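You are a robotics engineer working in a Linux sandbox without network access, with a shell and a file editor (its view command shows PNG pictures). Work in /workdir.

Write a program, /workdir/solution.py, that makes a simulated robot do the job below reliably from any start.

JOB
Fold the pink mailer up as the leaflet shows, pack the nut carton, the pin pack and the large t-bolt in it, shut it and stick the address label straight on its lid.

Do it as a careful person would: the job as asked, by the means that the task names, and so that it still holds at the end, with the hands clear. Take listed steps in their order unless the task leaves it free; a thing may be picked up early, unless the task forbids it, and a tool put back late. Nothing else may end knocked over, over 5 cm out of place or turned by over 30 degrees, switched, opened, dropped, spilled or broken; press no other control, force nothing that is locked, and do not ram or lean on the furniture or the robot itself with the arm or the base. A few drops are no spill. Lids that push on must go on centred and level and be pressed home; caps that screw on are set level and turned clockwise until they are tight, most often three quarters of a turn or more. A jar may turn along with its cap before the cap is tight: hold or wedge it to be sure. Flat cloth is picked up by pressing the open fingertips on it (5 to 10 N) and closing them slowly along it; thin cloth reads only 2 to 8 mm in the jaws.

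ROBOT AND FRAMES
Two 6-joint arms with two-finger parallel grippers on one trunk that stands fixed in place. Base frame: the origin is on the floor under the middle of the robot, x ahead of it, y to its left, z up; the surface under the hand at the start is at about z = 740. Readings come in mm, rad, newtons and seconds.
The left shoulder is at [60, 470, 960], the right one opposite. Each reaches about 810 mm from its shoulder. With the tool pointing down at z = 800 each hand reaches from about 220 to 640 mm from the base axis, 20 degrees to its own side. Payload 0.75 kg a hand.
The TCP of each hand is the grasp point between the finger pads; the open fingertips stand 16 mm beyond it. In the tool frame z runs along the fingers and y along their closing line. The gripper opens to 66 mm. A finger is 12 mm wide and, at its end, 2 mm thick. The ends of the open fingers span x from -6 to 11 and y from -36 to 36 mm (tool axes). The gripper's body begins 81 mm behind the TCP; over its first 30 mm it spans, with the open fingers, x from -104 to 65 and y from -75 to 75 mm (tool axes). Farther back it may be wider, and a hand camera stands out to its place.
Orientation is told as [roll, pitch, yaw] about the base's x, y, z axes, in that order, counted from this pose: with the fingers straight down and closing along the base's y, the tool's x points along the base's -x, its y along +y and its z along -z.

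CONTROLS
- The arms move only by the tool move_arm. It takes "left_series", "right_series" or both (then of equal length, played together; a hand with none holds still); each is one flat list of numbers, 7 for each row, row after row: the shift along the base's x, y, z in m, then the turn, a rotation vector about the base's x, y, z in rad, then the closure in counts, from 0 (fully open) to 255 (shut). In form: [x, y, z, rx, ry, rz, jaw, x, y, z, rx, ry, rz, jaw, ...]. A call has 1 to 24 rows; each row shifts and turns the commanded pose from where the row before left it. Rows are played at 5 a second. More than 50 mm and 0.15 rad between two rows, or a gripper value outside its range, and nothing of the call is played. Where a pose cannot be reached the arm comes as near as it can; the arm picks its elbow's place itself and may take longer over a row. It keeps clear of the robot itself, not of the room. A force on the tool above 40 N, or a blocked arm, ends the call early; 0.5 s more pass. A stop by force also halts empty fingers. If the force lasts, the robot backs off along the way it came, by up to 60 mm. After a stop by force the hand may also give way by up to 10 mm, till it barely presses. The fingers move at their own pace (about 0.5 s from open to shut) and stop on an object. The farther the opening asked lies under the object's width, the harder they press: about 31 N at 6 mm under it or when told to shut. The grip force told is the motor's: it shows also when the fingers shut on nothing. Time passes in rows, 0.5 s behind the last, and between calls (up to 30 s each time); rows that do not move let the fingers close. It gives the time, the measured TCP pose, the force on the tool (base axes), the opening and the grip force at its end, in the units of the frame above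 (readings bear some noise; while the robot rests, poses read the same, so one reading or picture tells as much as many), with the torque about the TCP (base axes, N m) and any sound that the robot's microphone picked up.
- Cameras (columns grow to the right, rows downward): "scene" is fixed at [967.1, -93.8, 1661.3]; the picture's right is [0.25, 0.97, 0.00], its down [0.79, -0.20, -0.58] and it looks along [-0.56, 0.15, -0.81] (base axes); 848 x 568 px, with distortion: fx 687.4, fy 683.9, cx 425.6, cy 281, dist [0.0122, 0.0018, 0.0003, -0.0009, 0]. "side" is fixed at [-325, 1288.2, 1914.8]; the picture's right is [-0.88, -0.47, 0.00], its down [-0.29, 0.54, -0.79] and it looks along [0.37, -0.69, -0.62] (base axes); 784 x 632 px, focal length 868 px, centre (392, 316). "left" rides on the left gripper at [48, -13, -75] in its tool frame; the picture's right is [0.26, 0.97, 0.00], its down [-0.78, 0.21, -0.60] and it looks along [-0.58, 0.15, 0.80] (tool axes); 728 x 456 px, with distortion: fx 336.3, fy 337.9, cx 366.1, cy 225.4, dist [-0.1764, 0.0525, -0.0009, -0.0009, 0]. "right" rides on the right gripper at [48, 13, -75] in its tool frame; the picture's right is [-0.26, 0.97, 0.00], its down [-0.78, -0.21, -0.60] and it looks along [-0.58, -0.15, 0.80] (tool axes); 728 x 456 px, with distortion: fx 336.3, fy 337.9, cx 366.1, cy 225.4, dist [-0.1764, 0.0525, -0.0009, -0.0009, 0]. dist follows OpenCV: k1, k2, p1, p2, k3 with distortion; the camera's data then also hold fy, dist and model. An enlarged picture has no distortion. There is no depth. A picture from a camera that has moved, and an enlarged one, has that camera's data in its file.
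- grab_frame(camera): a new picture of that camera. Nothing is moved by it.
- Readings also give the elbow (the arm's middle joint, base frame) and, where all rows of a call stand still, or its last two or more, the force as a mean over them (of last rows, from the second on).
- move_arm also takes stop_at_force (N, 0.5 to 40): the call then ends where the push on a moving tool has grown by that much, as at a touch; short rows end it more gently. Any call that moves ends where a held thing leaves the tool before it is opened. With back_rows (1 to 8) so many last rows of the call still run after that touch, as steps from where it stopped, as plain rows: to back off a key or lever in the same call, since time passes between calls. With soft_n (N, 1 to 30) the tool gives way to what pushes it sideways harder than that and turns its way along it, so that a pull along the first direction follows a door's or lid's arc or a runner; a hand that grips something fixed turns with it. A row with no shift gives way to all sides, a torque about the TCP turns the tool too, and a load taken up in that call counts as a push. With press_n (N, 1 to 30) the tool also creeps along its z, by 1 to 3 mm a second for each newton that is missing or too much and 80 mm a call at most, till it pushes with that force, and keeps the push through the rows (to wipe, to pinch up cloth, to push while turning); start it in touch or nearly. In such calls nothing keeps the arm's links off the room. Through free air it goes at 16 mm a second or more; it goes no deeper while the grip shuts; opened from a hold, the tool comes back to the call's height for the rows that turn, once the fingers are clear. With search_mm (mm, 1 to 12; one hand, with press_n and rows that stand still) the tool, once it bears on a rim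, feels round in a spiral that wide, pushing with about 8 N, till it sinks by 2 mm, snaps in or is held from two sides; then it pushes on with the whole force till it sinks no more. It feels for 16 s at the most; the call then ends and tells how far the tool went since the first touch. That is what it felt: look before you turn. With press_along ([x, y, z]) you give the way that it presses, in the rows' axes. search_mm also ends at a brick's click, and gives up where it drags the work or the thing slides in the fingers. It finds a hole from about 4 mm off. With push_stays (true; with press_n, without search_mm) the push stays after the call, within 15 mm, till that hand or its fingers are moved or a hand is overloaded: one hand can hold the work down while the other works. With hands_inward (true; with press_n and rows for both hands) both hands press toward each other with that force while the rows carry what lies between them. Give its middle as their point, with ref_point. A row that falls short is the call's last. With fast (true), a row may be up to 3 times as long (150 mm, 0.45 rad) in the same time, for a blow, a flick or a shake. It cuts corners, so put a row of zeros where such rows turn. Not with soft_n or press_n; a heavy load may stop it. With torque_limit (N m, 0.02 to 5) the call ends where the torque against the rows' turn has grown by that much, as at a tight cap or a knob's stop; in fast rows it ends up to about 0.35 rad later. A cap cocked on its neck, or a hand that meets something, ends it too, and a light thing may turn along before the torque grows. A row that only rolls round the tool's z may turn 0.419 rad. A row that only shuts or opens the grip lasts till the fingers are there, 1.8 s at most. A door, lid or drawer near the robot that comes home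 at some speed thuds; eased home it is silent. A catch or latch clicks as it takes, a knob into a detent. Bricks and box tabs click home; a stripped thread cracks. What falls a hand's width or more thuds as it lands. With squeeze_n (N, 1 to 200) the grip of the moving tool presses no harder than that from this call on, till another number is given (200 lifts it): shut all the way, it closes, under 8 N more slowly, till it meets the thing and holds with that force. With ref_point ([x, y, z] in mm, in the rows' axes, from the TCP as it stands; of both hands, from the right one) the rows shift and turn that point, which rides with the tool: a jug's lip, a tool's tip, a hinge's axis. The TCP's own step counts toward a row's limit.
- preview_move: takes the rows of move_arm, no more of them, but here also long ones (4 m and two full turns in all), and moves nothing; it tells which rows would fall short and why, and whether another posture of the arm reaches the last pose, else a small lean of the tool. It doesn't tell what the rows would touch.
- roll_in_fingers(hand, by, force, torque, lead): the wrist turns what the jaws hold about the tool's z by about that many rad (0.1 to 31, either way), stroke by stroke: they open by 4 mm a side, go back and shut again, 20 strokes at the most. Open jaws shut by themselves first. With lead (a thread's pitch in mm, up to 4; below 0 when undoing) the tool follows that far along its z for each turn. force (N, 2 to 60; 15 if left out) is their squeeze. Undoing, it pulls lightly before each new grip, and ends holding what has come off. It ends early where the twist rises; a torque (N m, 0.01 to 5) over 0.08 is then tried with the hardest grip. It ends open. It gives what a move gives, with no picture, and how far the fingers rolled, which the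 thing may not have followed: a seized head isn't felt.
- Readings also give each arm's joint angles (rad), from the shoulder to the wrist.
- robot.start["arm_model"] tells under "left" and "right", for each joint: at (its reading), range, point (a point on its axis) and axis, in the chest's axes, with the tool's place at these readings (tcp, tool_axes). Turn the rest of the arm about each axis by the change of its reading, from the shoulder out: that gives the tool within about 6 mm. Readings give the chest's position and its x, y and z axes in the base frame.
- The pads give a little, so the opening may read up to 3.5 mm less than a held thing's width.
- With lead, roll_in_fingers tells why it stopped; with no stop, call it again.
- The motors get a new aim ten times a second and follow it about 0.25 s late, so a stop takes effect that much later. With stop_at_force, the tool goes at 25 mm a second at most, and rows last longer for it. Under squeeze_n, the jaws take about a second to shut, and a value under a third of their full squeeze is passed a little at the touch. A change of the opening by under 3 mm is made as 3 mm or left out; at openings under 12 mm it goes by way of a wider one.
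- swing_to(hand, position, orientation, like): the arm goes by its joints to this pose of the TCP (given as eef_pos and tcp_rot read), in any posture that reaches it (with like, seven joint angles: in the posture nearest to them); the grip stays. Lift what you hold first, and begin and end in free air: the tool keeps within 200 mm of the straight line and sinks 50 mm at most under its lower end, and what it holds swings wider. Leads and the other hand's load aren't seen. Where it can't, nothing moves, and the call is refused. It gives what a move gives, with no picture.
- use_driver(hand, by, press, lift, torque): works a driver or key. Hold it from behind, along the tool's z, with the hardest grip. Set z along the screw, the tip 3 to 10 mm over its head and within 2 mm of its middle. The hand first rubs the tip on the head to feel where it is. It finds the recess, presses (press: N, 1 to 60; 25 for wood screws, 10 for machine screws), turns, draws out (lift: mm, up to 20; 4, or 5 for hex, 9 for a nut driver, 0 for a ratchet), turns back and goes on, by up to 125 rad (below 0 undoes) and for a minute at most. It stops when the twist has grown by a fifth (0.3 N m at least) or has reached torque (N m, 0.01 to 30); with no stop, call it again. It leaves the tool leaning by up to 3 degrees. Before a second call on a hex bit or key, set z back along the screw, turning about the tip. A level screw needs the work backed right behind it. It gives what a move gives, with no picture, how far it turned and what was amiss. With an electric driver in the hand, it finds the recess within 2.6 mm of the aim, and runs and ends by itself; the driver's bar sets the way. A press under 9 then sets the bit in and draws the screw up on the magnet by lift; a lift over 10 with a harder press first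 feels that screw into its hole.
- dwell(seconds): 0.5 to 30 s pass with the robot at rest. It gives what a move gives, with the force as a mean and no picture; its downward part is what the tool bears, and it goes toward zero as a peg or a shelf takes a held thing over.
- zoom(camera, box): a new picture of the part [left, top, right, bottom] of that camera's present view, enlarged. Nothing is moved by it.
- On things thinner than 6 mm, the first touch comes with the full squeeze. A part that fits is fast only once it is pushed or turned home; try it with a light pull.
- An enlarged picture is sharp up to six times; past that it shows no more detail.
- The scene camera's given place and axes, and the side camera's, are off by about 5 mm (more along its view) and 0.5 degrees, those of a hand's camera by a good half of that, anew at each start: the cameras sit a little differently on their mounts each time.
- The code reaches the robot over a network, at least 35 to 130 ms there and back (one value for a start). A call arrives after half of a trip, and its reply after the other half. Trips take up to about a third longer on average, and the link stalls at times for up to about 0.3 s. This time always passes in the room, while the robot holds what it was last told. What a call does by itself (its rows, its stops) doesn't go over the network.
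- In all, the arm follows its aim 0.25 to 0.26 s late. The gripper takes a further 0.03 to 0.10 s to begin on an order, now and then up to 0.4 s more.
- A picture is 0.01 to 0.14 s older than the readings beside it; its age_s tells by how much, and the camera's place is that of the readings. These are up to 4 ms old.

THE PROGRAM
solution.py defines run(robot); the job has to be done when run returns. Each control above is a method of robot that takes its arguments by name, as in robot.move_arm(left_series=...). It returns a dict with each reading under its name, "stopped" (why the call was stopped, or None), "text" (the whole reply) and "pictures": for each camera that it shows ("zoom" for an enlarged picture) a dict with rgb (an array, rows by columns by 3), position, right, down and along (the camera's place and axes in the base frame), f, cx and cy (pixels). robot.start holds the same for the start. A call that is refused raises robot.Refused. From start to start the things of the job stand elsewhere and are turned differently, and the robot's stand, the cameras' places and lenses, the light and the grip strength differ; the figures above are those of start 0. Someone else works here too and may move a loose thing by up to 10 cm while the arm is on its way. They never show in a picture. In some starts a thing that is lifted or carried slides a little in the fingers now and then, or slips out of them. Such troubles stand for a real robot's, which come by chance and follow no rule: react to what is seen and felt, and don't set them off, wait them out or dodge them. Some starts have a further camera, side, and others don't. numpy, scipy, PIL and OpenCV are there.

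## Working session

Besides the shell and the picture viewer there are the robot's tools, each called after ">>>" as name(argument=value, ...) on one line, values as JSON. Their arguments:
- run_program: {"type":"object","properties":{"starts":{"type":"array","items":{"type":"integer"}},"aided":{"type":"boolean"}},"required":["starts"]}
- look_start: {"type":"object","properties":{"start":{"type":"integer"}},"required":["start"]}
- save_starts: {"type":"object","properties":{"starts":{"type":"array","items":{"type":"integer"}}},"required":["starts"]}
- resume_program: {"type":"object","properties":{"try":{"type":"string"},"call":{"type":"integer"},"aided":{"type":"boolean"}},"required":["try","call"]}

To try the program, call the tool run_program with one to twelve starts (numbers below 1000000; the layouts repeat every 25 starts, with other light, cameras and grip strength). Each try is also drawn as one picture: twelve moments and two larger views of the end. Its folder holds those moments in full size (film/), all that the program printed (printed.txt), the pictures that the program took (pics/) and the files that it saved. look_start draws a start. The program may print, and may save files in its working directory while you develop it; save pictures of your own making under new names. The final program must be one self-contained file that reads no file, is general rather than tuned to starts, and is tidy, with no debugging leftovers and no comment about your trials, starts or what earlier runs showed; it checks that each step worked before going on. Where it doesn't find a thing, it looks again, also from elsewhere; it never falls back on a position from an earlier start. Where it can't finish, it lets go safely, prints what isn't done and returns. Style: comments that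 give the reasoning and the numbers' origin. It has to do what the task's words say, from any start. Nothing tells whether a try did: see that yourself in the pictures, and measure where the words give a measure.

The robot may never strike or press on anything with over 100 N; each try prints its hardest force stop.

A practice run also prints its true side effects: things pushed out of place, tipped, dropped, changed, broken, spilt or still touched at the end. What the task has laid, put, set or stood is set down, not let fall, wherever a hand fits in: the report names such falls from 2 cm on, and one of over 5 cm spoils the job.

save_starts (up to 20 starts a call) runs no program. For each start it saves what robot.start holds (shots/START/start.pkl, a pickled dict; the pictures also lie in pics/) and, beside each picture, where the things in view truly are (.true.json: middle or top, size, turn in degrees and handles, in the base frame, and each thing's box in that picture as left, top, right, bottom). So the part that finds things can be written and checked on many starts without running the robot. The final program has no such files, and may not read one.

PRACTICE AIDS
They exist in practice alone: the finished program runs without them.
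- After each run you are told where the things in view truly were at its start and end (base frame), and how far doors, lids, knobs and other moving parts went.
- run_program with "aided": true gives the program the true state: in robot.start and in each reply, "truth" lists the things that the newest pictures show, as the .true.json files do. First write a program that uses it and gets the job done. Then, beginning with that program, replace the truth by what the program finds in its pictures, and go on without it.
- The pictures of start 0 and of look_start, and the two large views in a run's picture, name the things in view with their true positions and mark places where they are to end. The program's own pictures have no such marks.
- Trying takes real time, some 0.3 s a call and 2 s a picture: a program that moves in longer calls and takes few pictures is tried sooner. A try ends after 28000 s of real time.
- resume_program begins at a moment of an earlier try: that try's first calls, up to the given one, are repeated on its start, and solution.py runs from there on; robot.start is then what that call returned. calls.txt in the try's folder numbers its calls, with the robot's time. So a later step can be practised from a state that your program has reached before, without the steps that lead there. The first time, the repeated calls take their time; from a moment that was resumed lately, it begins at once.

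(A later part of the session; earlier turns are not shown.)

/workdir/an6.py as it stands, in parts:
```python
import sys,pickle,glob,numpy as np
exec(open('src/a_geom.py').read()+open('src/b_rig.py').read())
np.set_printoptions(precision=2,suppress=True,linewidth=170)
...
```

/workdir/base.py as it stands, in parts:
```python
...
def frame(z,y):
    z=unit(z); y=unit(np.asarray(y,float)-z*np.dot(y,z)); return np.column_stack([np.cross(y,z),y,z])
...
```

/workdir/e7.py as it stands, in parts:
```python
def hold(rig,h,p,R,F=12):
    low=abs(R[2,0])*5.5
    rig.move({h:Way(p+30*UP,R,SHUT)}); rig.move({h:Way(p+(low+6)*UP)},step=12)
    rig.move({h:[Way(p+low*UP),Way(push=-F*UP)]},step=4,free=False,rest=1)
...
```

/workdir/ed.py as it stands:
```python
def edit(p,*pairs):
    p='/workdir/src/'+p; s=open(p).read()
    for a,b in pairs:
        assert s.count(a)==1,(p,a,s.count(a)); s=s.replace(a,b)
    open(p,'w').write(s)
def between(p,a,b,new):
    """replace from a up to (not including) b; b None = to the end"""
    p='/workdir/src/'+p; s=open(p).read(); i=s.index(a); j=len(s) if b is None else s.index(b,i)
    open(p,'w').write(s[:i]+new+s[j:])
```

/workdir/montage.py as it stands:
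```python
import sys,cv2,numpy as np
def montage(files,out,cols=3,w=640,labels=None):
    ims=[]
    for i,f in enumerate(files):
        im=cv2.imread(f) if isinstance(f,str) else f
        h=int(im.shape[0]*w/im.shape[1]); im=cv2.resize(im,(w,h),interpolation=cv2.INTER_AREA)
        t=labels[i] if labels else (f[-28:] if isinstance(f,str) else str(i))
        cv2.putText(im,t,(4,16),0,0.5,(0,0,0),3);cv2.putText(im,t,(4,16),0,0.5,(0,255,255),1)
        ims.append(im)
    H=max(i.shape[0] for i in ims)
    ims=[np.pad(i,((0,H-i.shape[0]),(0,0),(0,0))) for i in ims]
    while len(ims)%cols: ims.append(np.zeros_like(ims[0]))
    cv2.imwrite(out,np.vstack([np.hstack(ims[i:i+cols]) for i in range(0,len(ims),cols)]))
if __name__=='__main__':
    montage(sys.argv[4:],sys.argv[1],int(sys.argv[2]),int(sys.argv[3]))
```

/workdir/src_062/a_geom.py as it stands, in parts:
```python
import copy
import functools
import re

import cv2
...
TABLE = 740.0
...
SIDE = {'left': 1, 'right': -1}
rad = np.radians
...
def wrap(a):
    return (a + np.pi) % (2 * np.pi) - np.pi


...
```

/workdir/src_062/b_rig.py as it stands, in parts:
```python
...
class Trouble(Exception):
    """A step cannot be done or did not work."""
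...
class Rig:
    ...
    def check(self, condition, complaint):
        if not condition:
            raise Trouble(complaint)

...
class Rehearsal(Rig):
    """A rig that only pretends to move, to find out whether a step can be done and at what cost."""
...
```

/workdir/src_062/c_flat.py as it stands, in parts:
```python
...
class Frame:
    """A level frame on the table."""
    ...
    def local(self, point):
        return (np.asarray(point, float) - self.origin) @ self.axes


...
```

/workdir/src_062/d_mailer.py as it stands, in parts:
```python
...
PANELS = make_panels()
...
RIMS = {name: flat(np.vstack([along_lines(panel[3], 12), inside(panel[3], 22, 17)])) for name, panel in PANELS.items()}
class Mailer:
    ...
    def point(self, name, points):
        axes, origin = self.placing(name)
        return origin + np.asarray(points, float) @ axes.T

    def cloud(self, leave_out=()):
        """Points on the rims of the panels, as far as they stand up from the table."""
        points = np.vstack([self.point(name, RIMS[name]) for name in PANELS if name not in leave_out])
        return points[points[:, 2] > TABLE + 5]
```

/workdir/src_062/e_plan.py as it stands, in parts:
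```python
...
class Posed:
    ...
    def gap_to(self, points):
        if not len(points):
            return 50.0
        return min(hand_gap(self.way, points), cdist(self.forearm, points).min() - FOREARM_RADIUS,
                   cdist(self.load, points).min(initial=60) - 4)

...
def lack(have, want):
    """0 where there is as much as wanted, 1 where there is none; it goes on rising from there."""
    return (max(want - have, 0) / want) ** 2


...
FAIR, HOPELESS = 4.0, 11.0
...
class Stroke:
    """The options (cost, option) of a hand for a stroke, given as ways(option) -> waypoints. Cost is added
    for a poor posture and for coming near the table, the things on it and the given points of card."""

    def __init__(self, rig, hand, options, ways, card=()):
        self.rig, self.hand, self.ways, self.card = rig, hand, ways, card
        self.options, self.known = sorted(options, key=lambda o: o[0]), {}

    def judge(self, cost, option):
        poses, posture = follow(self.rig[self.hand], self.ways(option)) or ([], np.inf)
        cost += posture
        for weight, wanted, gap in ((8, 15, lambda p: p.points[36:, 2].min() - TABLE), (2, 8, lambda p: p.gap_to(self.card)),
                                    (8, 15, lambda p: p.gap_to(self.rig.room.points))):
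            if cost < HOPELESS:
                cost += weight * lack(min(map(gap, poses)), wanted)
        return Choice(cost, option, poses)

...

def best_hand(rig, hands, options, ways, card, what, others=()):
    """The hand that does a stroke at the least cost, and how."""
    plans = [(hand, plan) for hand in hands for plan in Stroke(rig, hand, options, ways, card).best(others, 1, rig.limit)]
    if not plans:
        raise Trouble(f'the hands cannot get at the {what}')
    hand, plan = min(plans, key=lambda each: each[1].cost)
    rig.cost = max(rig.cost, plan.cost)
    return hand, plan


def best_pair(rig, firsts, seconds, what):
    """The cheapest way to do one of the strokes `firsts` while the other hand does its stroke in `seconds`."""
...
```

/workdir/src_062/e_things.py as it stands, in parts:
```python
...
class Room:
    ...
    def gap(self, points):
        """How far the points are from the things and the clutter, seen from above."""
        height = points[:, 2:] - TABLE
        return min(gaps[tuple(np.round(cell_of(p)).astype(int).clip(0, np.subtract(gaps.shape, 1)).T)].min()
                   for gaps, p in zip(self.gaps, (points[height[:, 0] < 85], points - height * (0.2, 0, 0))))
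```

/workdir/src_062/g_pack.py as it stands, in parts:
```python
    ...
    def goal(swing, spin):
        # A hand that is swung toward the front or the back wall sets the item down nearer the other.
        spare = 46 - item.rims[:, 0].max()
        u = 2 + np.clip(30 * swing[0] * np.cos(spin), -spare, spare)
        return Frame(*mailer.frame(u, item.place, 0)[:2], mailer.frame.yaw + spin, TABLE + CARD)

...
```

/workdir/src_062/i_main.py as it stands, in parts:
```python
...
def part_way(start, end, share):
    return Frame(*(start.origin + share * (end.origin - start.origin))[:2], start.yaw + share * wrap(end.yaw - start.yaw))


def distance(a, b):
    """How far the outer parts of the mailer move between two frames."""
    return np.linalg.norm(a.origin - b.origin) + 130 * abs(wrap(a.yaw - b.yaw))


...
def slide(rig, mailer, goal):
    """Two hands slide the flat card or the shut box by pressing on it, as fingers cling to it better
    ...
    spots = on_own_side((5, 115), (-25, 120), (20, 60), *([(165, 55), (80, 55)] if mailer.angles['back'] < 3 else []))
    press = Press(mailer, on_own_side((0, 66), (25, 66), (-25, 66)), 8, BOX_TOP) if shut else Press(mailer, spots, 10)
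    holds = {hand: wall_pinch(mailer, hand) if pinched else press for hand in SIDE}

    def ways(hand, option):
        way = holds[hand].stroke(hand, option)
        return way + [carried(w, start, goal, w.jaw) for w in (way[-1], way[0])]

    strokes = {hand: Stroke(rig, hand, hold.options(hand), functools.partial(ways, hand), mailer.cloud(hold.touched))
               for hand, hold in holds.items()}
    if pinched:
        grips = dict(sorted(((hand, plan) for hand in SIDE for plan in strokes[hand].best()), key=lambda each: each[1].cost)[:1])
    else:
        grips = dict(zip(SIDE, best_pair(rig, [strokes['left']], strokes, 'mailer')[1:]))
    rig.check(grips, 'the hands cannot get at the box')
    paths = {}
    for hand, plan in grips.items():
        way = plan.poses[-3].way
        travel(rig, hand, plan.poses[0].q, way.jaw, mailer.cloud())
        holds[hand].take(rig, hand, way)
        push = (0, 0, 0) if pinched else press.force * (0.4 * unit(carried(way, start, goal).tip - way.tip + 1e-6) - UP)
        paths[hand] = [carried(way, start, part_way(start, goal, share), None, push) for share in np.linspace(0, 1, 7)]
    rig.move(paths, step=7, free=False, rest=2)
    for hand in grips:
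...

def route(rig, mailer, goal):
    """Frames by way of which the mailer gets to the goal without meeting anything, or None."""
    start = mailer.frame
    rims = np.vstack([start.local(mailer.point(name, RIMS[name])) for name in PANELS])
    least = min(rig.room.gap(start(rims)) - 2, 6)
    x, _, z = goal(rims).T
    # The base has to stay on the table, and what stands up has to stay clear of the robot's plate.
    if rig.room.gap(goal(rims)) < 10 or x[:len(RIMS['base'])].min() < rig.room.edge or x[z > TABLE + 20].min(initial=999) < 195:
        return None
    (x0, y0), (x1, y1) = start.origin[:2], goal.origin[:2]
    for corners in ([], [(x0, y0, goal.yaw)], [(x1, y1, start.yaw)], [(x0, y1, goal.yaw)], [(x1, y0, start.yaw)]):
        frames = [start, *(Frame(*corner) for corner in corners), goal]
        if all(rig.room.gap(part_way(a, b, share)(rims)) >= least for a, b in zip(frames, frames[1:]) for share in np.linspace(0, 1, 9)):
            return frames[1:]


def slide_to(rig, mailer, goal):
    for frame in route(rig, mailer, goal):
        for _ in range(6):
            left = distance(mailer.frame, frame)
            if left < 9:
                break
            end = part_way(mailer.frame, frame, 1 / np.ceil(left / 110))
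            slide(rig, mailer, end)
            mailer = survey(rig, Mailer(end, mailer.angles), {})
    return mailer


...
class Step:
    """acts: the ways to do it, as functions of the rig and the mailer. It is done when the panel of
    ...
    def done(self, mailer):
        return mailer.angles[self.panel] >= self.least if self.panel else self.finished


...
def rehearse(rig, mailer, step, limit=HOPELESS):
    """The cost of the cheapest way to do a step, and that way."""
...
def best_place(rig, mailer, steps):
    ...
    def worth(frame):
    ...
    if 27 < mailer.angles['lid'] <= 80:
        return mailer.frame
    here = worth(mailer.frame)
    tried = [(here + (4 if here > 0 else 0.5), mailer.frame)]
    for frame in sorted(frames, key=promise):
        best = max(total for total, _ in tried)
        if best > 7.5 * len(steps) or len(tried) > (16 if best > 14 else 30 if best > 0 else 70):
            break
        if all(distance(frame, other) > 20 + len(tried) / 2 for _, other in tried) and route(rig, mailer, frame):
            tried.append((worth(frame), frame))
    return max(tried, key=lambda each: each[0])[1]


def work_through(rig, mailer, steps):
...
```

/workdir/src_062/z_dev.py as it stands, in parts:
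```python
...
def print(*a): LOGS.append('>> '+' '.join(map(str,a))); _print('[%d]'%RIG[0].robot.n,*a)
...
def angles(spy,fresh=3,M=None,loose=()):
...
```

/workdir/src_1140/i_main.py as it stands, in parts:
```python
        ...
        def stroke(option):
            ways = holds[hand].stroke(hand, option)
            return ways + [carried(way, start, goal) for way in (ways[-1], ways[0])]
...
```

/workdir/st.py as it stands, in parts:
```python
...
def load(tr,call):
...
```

View /workdir/runs/062_start49/film.png

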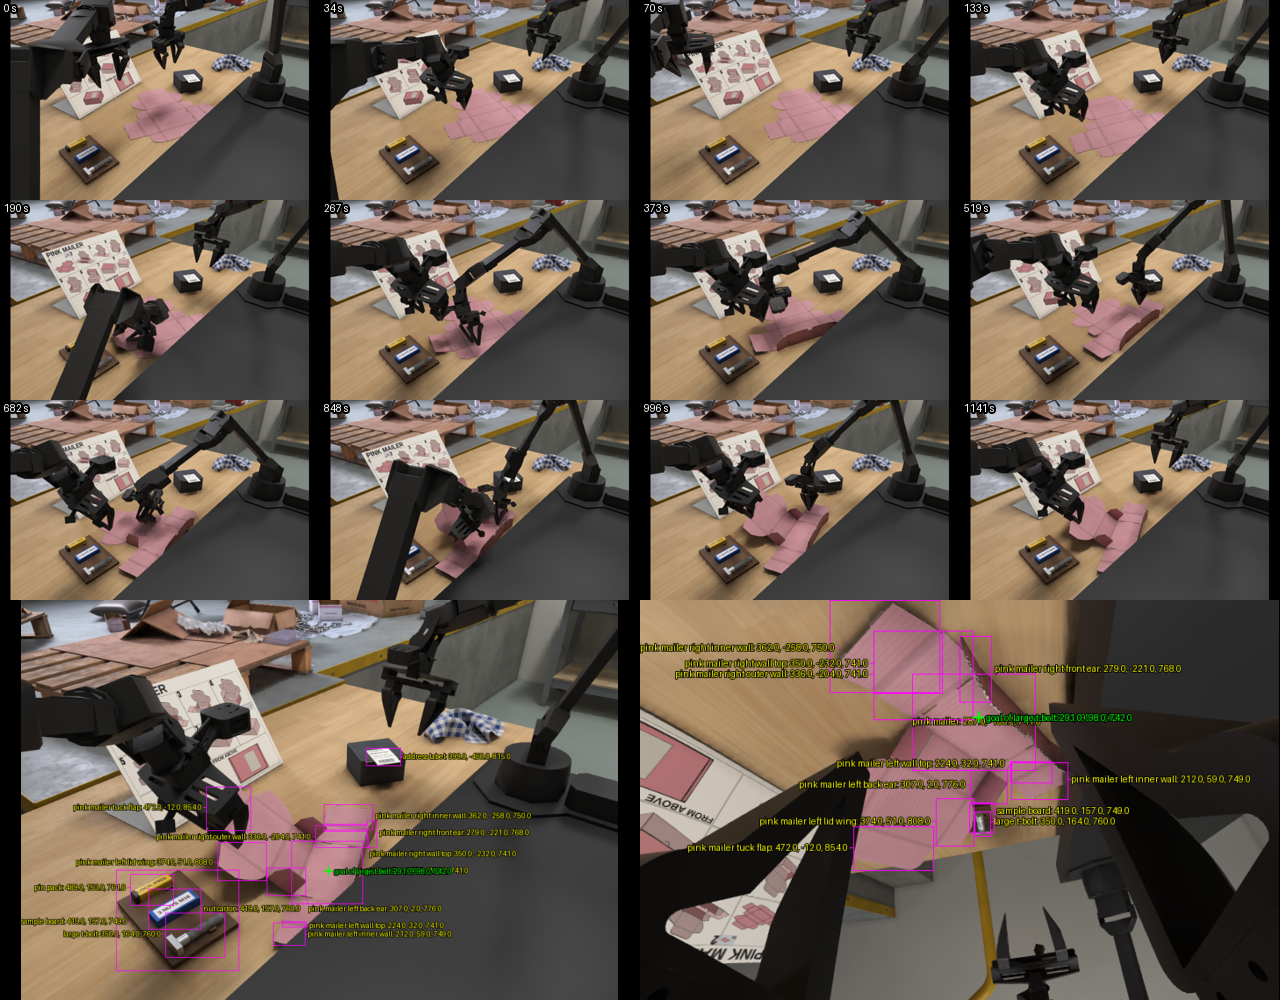

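```bash
cd /workdir; cat > t_rt.py <<'E'
from st import *
import sys
def legs(rig,M,goal):
    for fr in route(rig,M,goal) or []:
        while distance(M.frame,fr)>9:
            end=part_way(M.frame,fr,1/np.ceil(distance(M.frame,fr)/110)); r=Rehearsal(rig,M.frame,HOPELESS); t=time.time()
            try: slide(r,M,end); c='%.1f'%r.cost
            except Trouble as e: c=str(e)
            P=np.vstack([Mailer(end,M.angles).point(n,RIMS[n]) for n in PANELS])
            print('   ',end.origin[:2],round(np.degrees(end.yaw)),c,'minx up %.0f'%P[P[:,2]>TABLE+20,0].min(),'%.2fs'%(time.time()-t)); M=Mailer(end,M.angles)
for call in (503,576):
    rig,M=load('062_start49',call); print(call,M.frame.origin,np.degrees(M.frame.yaw),{k:round(v) for k,v in M.angles.items() if abs(v)>3})
    legs(rig,M,Frame(380,-100,rad(28)))
rig,M=load('062_start49',576)
_b=Stroke.best
def best(s,others=(),count=1,limit=HOPELESS):
    r=_b(s,others,count,limit); print(s.hand,len(others),[(np.round(np.hstack(c.option),2).tolist(),round(c.cost,1)) for c in r[:2]]); return r
Stroke.best=best
for x in (380,340,310):
    r=Rehearsal(rig,M.frame,HOPELESS)
    try: slide(r,M,Frame(x,-100,rad(28))); print(x,r.cost)
    except Trouble as e: print(x,e)
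E
python t_rt.py 2>&1 | tail -40; cat seq.py; cat src/d_mailer.py
```

```text
503 [283.5 -70.3 740. ] 7.2147146168175285 {'front': 89, 'back': 39, 'left front ear': -13, 'left back ear': 96, 'left inner': 18, 'right front ear': -13, 'right back ear': 98, 'right inner': 19}
    [ 283.5 -100. ] 28 3.1 minx up 164 0.52s
    [ 380. -100.] 28 the hands cannot get at the mailer minx up 261 0.31s
576 [286.8 -98.8 740. ] 26.032934906556545 {'front': 89, 'back': 39, 'left front ear': -13, 'left back ear': 96, 'left inner': 18, 'right front ear': -13, 'right back ear': 98, 'right inner': 19}
    [ 380. -100.] 28 the hands cannot get at the mailer minx up 261 0.34s
left 0 []
380 the hands cannot get at the mailer
left 0 [([20.0, 60.0, 0.15, 0.0, 0.79], np.float64(3.7)), ([20.0, 60.0, 0.15, -0.45, 1.57], np.float64(4.0))]
right 4 [([5.0, -115.0, 0.15, 0.0, 4.71], np.float64(0.0))]
right 4 []
right 4 []
right 4 []
right 4 []
right 4 []
right 4 []
right 4 []
340 3.766384328987574
left 0 [([5.0, 115.0, 0.35, -0.9, 3.93], np.float64(0.3)), ([5.0, 115.0, 0.35, -0.9, 0.0], np.float64(0.4))]
right 4 [([5.0, -115.0, 0.15, 0.0, 4.71], np.float64(0.0))]
right 4 []
right 4 []
right 4 []
right 4 []
right 4 []
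right 4 []
right 4 []
310 0.36468725590451884
"""the sequence of poses that the program would choose"""
from st import *
for s in sys.argv[1:]:
    if '_' in s: rig,M=load(s,min(pickle.load(open(glob.glob(f'runs/{s}*/states.pkl')[0],'rb')))); B=M.frame
    else: rig,B=rig_for(int(s)); M=Mailer(B); rig.room.edge={1:212,8:205,14:255}.get(int(s),160)
    t=time.process_time(); out='%s (%d %d %d)'%(s,*B.origin[:2].round(),round(np.degrees(B.yaw)))
    for steps in (creasing_steps(),forming_steps(),packing_steps(),shutting_steps()):
        for i,st in enumerate(steps):
            c=rehearse(rig,M,st)[0] if i else np.inf
            if c>FAIR:
                F=best_place(rig,M,steps[i:])
                if F is not M.frame:
                    r=Rehearsal(rig,M.frame,HOPELESS)
                    try: slide_to(r,M,F); e=' s%.1f'%r.cost if r.cost>4 else ''
                    except Trouble as x: e=' SLIDE '+str(x)
                    out+='\n    -> (%d,%d,%d)%s'%(*F.origin[:2],round(np.degrees(F.yaw)),e)
                M=Mailer(F,M.angles); c=rehearse(rig,M,st)[0]
            out+=' %s %.1f'%(short(st.what),c)+'!'*int(c>FAIR); M=M.bent(st.usual)
            if st.what.startswith('pack'): rig.room=rig.room.without(ITEMS[i])
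    print(out,'%.0fs'%(time.process_time()-t),flush=True)


# ---------------------------------------------------------------------------------------------
# The mailer as a tree of flat panels, measured on pictures of the blank. u points from the middle
# of the base to the lid, v to the left. An angle is 0 where a panel lies flat with its parent.
# ---------------------------------------------------------------------------------------------
def mirrored(half):
    return half + [(u, -v) for u, v in half[::-1]]


def make_panels():
    """name: (parent, point on the crease, direction from the crease outward, outline)"""
    panels = {
        'base': (None, (0, 0), (1, 0), mirrored([(-53.5, 85.5), (53.5, 85.5)])),
        'front': ('base', (-53.5, 0), (-1, 0), mirrored([(-101.3, 0.1), (-104.4, 7.4), (-111.8, 10.5), (-111.8, 83.7),
                                                         (-53.5, 83.7)])),
        'back': ('base', (53.5, 0), (1, 0), mirrored([(53.5, 83.7), (111.5, 83.7)])),
        'lid': ('back', (111.5, 0), (1, 0), mirrored([(111.5, 77.5), (215.5, 77.5)])),
        'flap': ('lid', (215.5, 0), (1, 0), mirrored([(215.5, 73.5), (246.5, 73.5), (255, 71.8), (262, 67),
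                                                      (266.8, 60), (268.5, 51.5)]))}
    ear = [(56, 83.7), (56, 128.7), (60, 132.7), (94.5, 132.7), (108.8, 107), (110, 83.7)]
    for side, s in SIDE.items():
        for name, parent, u, v, outline in (
                ('front ear', 'front', -78, 83.7, [(-u, v) for u, v in ear]),
                ('back ear', 'back', 78, 83.7, ear),
                ('outer', 'base', 0, 85.5, [(-54.7, 85.5), (-54.7, 143), (54.7, 143), (54.7, 85.5)]),
                ('top', side + ' outer', 0, 143, [(-52, 143), (-51.5, 148), (51.5, 148), (52, 143)]),
                ('inner', side + ' top', 0, 148, [(-51.5, 148), (-48.3, 204.8), (48.3, 204.8), (51.5, 148)]),
                ('wing', 'lid', 175, 77.5, [(113, 77.5), (113.5, 80), (116.5, 92), (124, 103.5), (134, 113),
                                            (145, 120.5), (157, 127.3), (193.7, 127.3), (211.5, 77.5)])):
            panels[f'{side} {name}'] = (parent, (u, s * v), (0, s), [(u, s * v) for u, v in outline])
    return panels


PANELS = make_panels()
BOX_TOP = 58.5


def family(name):
    """A panel and all that hang on it."""
    return [name] + [kin for child, panel in PANELS.items() if panel[0] == name for kin in family(child)]


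def along_lines(corners, step, closed=True):
    corners = np.asarray(corners, float)
    ends = zip(corners, np.roll(corners, -1, 0) if closed else corners[1:])
    return np.vstack([np.linspace(a, b, int(np.linalg.norm(b - a) / step) + 1, endpoint=False) for a, b in ends])


def flat(points):
    """Places (u, v) on the blank as points in the middle of the card's thickness."""
    points = np.asarray(points, float)
    return np.concatenate([points, np.full(points.shape[:-1] + (1,), CARD / 2)], -1)


def inside(outline, step, margin):
    """A grid of places that lie within an outline by the margin at least."""
    outline = np.array(outline, np.float32)
    low, high = outline.min(0) + margin, outline.max(0) - margin
    us, vs = (np.linspace(a, b, max(int((b - a) / step), 0) + 2) for a, b in zip(low, high))
    return np.reshape([(u, v) for u in us for v in vs if cv2.pointPolygonTest(outline, (u, v), True) > margin - 0.1], (-1, 2))


RIMS = {name: flat(np.vstack([along_lines(panel[3], 12), inside(panel[3], 22, 17)])) for name, panel in PANELS.items()}


class Mailer:
    def __init__(self, frame, angles=None):
        self.frame = frame
        self.angles = dict(angles or dict.fromkeys(PANELS, 0.0))
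        self.placings = {'base': (frame.axes, frame.origin)}

    def bent(self, changes):
        return Mailer(self.frame, {**self.angles, **changes})

    def is_boxed(self):
        return min(self.angles[side + ' outer'] for side in SIDE) > 80

    def placing(self, name):
        """Rotation and shift that take a panel from the flat blank to where it is."""
        if name not in self.placings:
            parent, point, (u, v), _ = PANELS[name]
            axes, origin = self.placing(parent)
            bend, point = turn(vec(v, -u, 0) * rad(self.angles[name])), vec(*point, CARD / 2)
            self.placings[name] = axes @ bend, origin + axes @ (point - bend @ point)
        return self.placings[name]

    def point(self, name, points):
        axes, origin = self.placing(name)
        return origin + np.asarray(points, float) @ axes.T

    def cloud(self, leave_out=()):
        """Points on the rims of the panels, as far as they stand up from the table."""
        points = np.vstack([self.point(name, RIMS[name]) for name in PANELS if name not in leave_out])
        return points[points[:, 2] > TABLE + 5]
```

```bash
cd /workdir; python - <<'E'
from ed import *
edit('e_plan.py',('''    for a poor posture and for coming near the table, the things on it and the given points of card."""

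    def __init__(self, rig, hand, options, ways, card=()):
        self.rig, self.hand, self.ways, self.card = rig, hand, ways, card
''','''    for a poor posture and for coming near the table, the things on it and the given points of card.
    Card that the stroke takes along is in the way only of the waypoints before the one numbered `moves`."""

    def __init__(self, rig, hand, options, ways, card=(), moves=None):
        self.rig, self.hand, self.ways, self.card, self.moves = rig, hand, ways, card, moves
'''),
('''        for weight, wanted, gap in ((8, 15, lambda p: p.points[36:, 2].min() - TABLE), (2, 8, lambda p: p.gap_to(self.card)),
                                    (8, 15, lambda p: p.gap_to(self.rig.room.points))):
            if cost < HOPELESS:
                cost += weight * lack(min(map(gap, poses)), wanted)
''','''        for weight, wanted, gaps in ((8, 15, (p.points[36:, 2].min() - TABLE for p in poses)),
                                     (2, 8, (p.gap_to(self.card) for p in poses[:self.moves])),
                                     (8, 15, (p.gap_to(self.rig.room.points) for p in poses))):
            if cost < HOPELESS:
                cost += weight * lack(min(gaps), wanted)
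'''))
edit('a_geom.py',('import functools\n','import functools\nimport itertools\n'))
edit('i_main.py',("functools.partial(ways, hand), mailer.cloud(hold.touched))","functools.partial(ways, hand), mailer.cloud(hold.touched), -2)"),
('''    if pinched:
        grips = dict(sorted(((hand, plan) for hand in SIDE for plan in strokes[hand].best()), key=lambda each: each[1].cost)[:1])
    else:
        grips = dict(zip(SIDE, best_pair(rig, [strokes['left']], strokes, 'mailer')[1:]))
    rig.check(grips, 'the hands cannot get at the box')
''','''    if pinched:
        grips = dict([best_stroke(rig, strokes.values(), 'box')])
    else:
        grips = dict(zip(SIDE, best_pair(rig, [strokes['left']], strokes, 'mailer')[1:]))
'''))
edit('e_plan.py',('''def best_hand(rig, hands, options, ways, card, what, others=()):
    """The hand that does a stroke at the least cost, and how."""
    plans = [(hand, plan) for hand in hands for plan in Stroke(rig, hand, options, ways, card).best(others, 1, rig.limit)]
    if not plans:
        raise Trouble(f'the hands cannot get at the {what}')
    hand, plan = min(plans, key=lambda each: each[1].cost)
    rig.cost = max(rig.cost, plan.cost)
    return hand, plan
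''','''def best_stroke(rig, strokes, what, others=()):
    """The hand of the cheapest of the strokes, and how it is done."""
    plans = [(stroke.hand, plan) for stroke in strokes for plan in stroke.best(others, 1, rig.limit)]
    if not plans:
        raise Trouble(f'the hands cannot get at the {what}')
    hand, plan = min(plans, key=lambda each: each[1].cost)
    rig.cost = max(rig.cost, plan.cost)
    return hand, plan


def best_hand(rig, hands, options, ways, card, what, others=()):
    return best_stroke(rig, [Stroke(rig, hand, options, ways, card) for hand in hands], what, others)
'''))
between('i_main.py','def route(rig','def slide_to(','''def route(rig, mailer, goal):
    """Frames by way of which the mailer gets to the goal without meeting anything, or None."""
    start = mailer.frame
    rims = np.vstack([start.local(mailer.point(name, RIMS[name])) for name in PANELS])

    def margin(frame):
        # Only what lies flat passes under the robot's plate.
        points = frame(rims)
        return min(rig.room.gap(points), points[points[:, 2] > TABLE + 20, 0].min(initial=999) - 185)

    if margin(goal) < 10 or goal(RIMS['base'])[:, 0].min() < rig.room.edge:
        return None
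    least, change = min(margin(start) - 2, 6), np.r_[(goal.origin - start.origin)[:2], wrap(goal.yaw - start.yaw)]
    corners = [Frame(*(np.r_[start.origin[:2], start.yaw] + shares * change)) for shares in itertools.product((0, 0.5, 1), repeat=3)]
    for corner in [start] + sorted(corners, key=lambda each: distance(start, each) + distance(each, goal)):
        if all(margin(part_way(corner, end, share)) >= least for share in np.linspace(0, 1, 9) for end in (start, goal)):
            return corner, goal


''')
edit('i_main.py',('''        if all(distance(frame, other) > 20 + len(tried) / 2 for _, other in tried) and route(rig, mailer, frame):
            tried.append((worth(frame), frame))
''','''        if all(distance(frame, other) > 20 + len(tried) / 2 for _, other in tried) and route(rig, mailer, frame):
            total = worth(frame)
            can_go = total <= best or rehearse(rig, mailer, Step('slide', [lambda r, m: slide_to(r, m, frame)]))[1]
            tried.append((total if can_go else -np.inf, frame))
'''))
E
grep -n "def between" -A8 ed.py; sed -n '/^def route/,/^# The job/p' src/i_main.py | tail -22; python t_rt.py 2>&1 | head -12
```

```text
6:def between(p,a,b,new):
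7-    """replace from a up to (not including) b; b None = to the end"""
8-    p='/workdir/src/'+p; s=open(p).read(); i=s.index(a); j=len(s) if b is None else s.index(b,i)
9-    open(p,'w').write(s[:i]+new+s[j:])
        return None
    least, change = min(margin(start) - 2, 6), np.r_[(goal.origin - start.origin)[:2], wrap(goal.yaw - start.yaw)]
    corners = [Frame(*(np.r_[start.origin[:2], start.yaw] + shares * change)) for shares in itertools.product((0, 0.5, 1), repeat=3)]
    for corner in [start] + sorted(corners, key=lambda each: distance(start, each) + distance(each, goal)):
        if all(margin(part_way(corner, end, share)) >= least for share in np.linspace(0, 1, 9) for end in (start, goal)):
            return corner, goal


def slide_to(rig, mailer, goal):
    for frame in route(rig, mailer, goal):
        for _ in range(6):
            left = distance(mailer.frame, frame)
            if left < 9:
                break
            end = part_way(mailer.frame, frame, 1 / np.ceil(left / 110))
            slide(rig, mailer, end)
            mailer = survey(rig, Mailer(end, mailer.angles), {})
    return mailer


# ---------------------------------------------------------------------------------------------
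# The job.
503 [283.5 -70.3 740. ] 7.2147146168175285 {'front': 89, 'back': 39, 'left front ear': -13, 'left back ear': 96, 'left inner': 18, 'right front ear': -13, 'right back ear': 98, 'right inner': 19}
    [ 331.7 -100. ] 28 0.1 minx up 212 0.12s
    [ 380. -100.] 28 0.0 minx up 261 0.09s
576 [286.8 -98.8 740. ] 26.032934906556545 {'front': 89, 'back': 39, 'left front ear': -13, 'left back ear': 96, 'left inner': 18, 'right front ear': -13, 'right back ear': 98, 'right inner': 19}
    [ 380. -100.] 28 0.3 minx up 261 0.38s
left 0 [([5.0, 115.0, 0.35, -0.9, 0.0], np.float64(0.2)), ([5.0, 115.0, 0.35, -0.9, 3.93], np.float64(0.3))]
right 4 [([5.0, -115.0, 0.15, 0.0, 4.71], np.float64(0.0))]
right 4 []
right 4 []
right 4 []
right 4 []
right 4 []
```

```bash
cd /workdir; (timeout 560 python seq.py 062_start49 062_start37 060_start13 > s1.txt 2>&1 &); timeout 560 python seq.py 060_start18 059_start14 058_start6 > s2.txt 2>&1; sleep 20; cat s1.txt s2.txt | cut -c1-220; for s in 37 40 42 44 45 46 47; do echo "== $s"; grep -a "PLACE\|>>\|   ! \|      label\|share label" runs/062_start$s/log.txt | grep -v click | cut -c1-130; done
```

```text
062_start49 (326 -201 -26)
    -> (310,-110,-28) lli 2.4 lri 0.5 lf 0.2 ff 1.2 llbe 1.5
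    -> (280,-70,8) flbe 2.1 lrbe 0.0 frbe 2.3 rb 2.5
    -> (380,-100,28) flfe 1.1 frfe 1.9 fb 2.7
    -> (370,-30,12) pnc 2.0 ppp 2.8 plt 0.0
    -> (380,-30,4) ff 0.4 flw 1.2 frw 3.0 ll 1.7 sl 1.7 slo 0.1 pld 0.0 54s
062_start37 (290 -27 -13)
    -> (320,-20,-20) lli 0.2 lri 0.0 lf 0.7 ff 2.1 llbe 1.9 flbe 3.2 lrbe 0.3 frbe 1.2 rb 1.9
    -> (390,0,0) flfe 1.8 frfe 2.0 fb 1.8 pnc 0.6 ppp 1.0 plt 0.3 ff 0.4 flw 1.1 frw 2.5 ll 2.0 sl 2.0 slo 1.2 pld 0.2 20s
060_start18 (299 -214 -10)
    -> (320,-140,-28) lli 3.5 lri 0.5 lf 0.0 ff 2.6 llbe 0.7
    -> (310,-200,-16) flbe 2.8 lrbe 0.1
    -> (380,-80,-36) frbe 2.3 rb 1.9 flfe 2.8 frfe 1.0 fb 3.3
    -> (390,-30,-4) pnc 1.0 ppp 2.5 plt 2.0 ff 0.3 flw 1.1 frw 2.5 ll 1.3 sl 1.3 slo 0.0 pld 0.0 58s
059_start14 (422 -172 -7)
    -> (320,-50,-8) lli 0.6 lri 0.0
    -> (380,-100,8) lf 0.1 ff 1.7 llbe 3.8
    -> (320,-70,-8) flbe 3.8 lrbe 0.0 frbe 1.1 rb 2.0
    -> (400,-100,20) flfe 1.1 frfe 3.3 fb 3.6
    -> (360,-40,4) pnc 1.1 ppp 2.2 plt 2.3
    -> (370,-40,-4) ff 0.2 flw 1.6 frw 2.5 ll 1.2 sl 1.2 slo 0.2 pld 0.0 41s
058_start6 (302 -114 -4)
    -> (320,-20,-20) lli 0.2 lri 0.0 lf 0.4 ff 1.5 llbe 1.7 flbe 3.4 lrbe 0.2 frbe 1.2 rb 1.9
    -> (380,-10,-4) flfe 2.6 frfe 1.8 fb 1.9 pnc 0.6 ppp 2.8 plt 0.2 ff 0.3 flw 1.5 frw 2.5 ll 1.0 sl 1.0 slo 0.2 pld 0.0 18s
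== 37
        share label 0.77 
        share label 0.92 
  PLACE [320. -20.] -20 edge 150.0 cpu 14
  PLACE [330. -20.] -24 edge 150.0 cpu 22
  PLACE [390.   0.] 4 edge 150.0 cpu 45
   ! call 487 stopped in row 20 (right hand): the held thing left the tool; the commanded pose is now the measured one
  PLACE [398.  10.] 3 edge 150.0 cpu 60
  PLACE [402. -21.] -6 edge 150.0 cpu 67
      label None
        share label 0.92 
        share label 0.54 [ 1.5 -1.1  0.2]
        share label 0.35 [ 0.2 -1.2 -0.1]
      label (array([ -4.4, -16. ,  58.5]), np.float64(1.7))
      label (array([ -2.7, -17.3,  58.5]), np.float64(2.5))
== 40
        share label 0.85 
        share label 0.92 
  PLACE [340. -10.] -16 edge 200.0 cpu 13
  PLACE [410. -10.] -4 edge 200.0 cpu 51
   ! call 424 stopped in row 23 (left hand): the held thing left the tool; the commanded pose is now the measured one
  PLACE [407.  -3.] -4 edge 200.0 cpu 66
  PLACE [408.  -2.] -5 edge 200.0 cpu 72
      label None
        share label 0.93 
        share label 0.76 [-2.  -1.2  1.3]
        share label 0.77 [ 0.6  0.7 -0.6]
      label (array([  3.7, -21.7,  58.5]), np.float64(0.0))
      label (array([  6.4, -22.3,  58.5]), np.float64(2.0))
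== 42
        share label 0.81 
        share label 0.94 
  PLACE [360. -80.] -32 edge 215.0 cpu 18
  PLACE [ 300. -180.] 8 edge 215.0 cpu 36
  PLACE [380. -30.] -44 edge 215.0 cpu 56
  PLACE [410. -50.] -32 edge 215.0 cpu 72
   ! call 665 stopped in row 21 (left hand): the held thing left the tool; the commanded pose is now the measured one
  PLACE [410. -39.] -37 edge 215.0 cpu 86
  PLACE [390. -20.] -4 edge 215.0 cpu 92
      label None
        share label 0.95 
        share label 0.58 [ 0.6 -1.3  0.1]
        share label 0.74 [-0.3  0.3  0.9]
      label (array([ -2.8, -22.9,  58.5]), np.float64(0.7))
      label (array([ -1.6, -22.9,  58.5]), np.float64(1.5))
== 44
        share label 0.82 
        share label 0.88 
  PLACE [340. -10.] -12 edge 165.0 cpu 12
  PLACE [340.   0.] -16 edge 165.0 cpu 21
  PLACE [380. -10.] -4 edge 165.0 cpu 39
   ! call 474 stopped in row 20 (left hand): the held thing left the tool; the commanded pose is now the measured one
  PLACE [385. -12.] -5 edge 165.0 cpu 52
  PLACE [383.  -9.] -4 edge 165.0 cpu 59
      label None
        share label 0.91 
        share label 0.68 [-0.4  0.6  1. ]
        share label 0.69 [-19.   -3.6  16.6]
      label (array([ -3.3, -23.3,  58.5]), np.float64(0.6))
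      label (array([ -2.1, -21.9,  58.5]), np.float64(2.0))
== 45
        share label 0.87 
        share label 0.93 
  PLACE [340.   0.] -16 edge 130.0 cpu 12
  PLACE [380. -10.] -4 edge 130.0 cpu 35
  PLACE [387.  -5.] -3 edge 130.0 cpu 48
  PLACE [387. -11.] 0 edge 130.0 cpu 55
      label None
        share label 0.94 
        share label 0.65 [-0.3  1.   2. ]
        share label 0.83 [ 0.7 -0.9 -0.8]
      label (array([  0.2, -22.1,  58.5]), np.float64(1.4))
      label (array([  0.9, -21.8,  58.5]), np.float64(1.2))
== 46
        share label 0.82 
        share label 0.93 
  PLACE [350. -80.] -32 edge 212.5 cpu 16
  PLACE [340. -30.] -48 edge 212.5 cpu 32
  PLACE [370. -50.] -32 edge 212.5 cpu 54
   ! call 485 stopped in row 20 (left hand): the held thing left the tool; the commanded pose is now the measured one
  PLACE [373. -45.] -33 edge 212.5 cpu 68
  PLACE [380. -20.] -4 edge 212.5 cpu 74
      label None
        share label 0.93 
        share label 0.60 [-1.3 -0.5 -0.6]
        share label 0.81 [ 0.  -0.1 -0.5]
      label (array([  3.4, -25.2,  58.5]), np.float64(-1.4))
      label (array([  3.9, -25.6,  58.5]), np.float64(-0.2))
== 47
        share label 0.88 
        share label 0.91 
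  PLACE [340. -20.] -16 edge 162.5 cpu 12
  PLACE [400. -20.] 0 edge 162.5 cpu 38
   ! call 428 stopped in row 20 (left hand): the held thing left the tool; the commanded pose is now the measured one
  PLACE [404. -18.] -1 edge 162.5 cpu 56
  PLACE [403. -12.] -1 edge 162.5 cpu 62
   ! call 594 stopped in row 22 (left hand): the held thing left the tool; the commanded pose is now the measured one
      label None
        share label 0.92 
        share label 0.65 [-2.4  3.   1.4]
        share label 0.88 [-2.2  0.4  1.3]
      label (array([  3.9, -22.5,  58.5]), np.float64(-0.9))
      label (array([  6.8, -23. ,  58.5]), np.float64(1.3))
```

```bash
cd /workdir; for s in 37 44; do ls runs/062_start$s/s_*stick* | head -12 | xargs -n1 basename | tr '\n' ' '; echo; done; rm -f v/a.png; python montage.py v/a.png 3 520 $(ls runs/062_start37/s_*stick* | head -6) $(ls runs/062_start44/s_*stick* | head -6)
```

```text
s_0677_stick_label_right.jpg s_0682_stick_label_right.jpg s_0685_stick_label_right.jpg s_0687_stick_label_right.jpg s_0689_stick_label_right.jpg s_0694_stick_label_right.jpg s_0698_stick_label_right.jpg s_0700_stick_label_right.jpg s_0702_stick_label_right.jpg 
s_0663_stick_label_right.jpg s_0668_stick_label_right.jpg s_0672_stick_label_right.jpg s_0674_stick_label_right.jpg s_0676_stick_label_right.jpg s_0679_stick_label_right.jpg s_0683_stick_label_right.jpg s_0685_stick_label_right.jpg s_0687_stick_label_right.jpg 
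```

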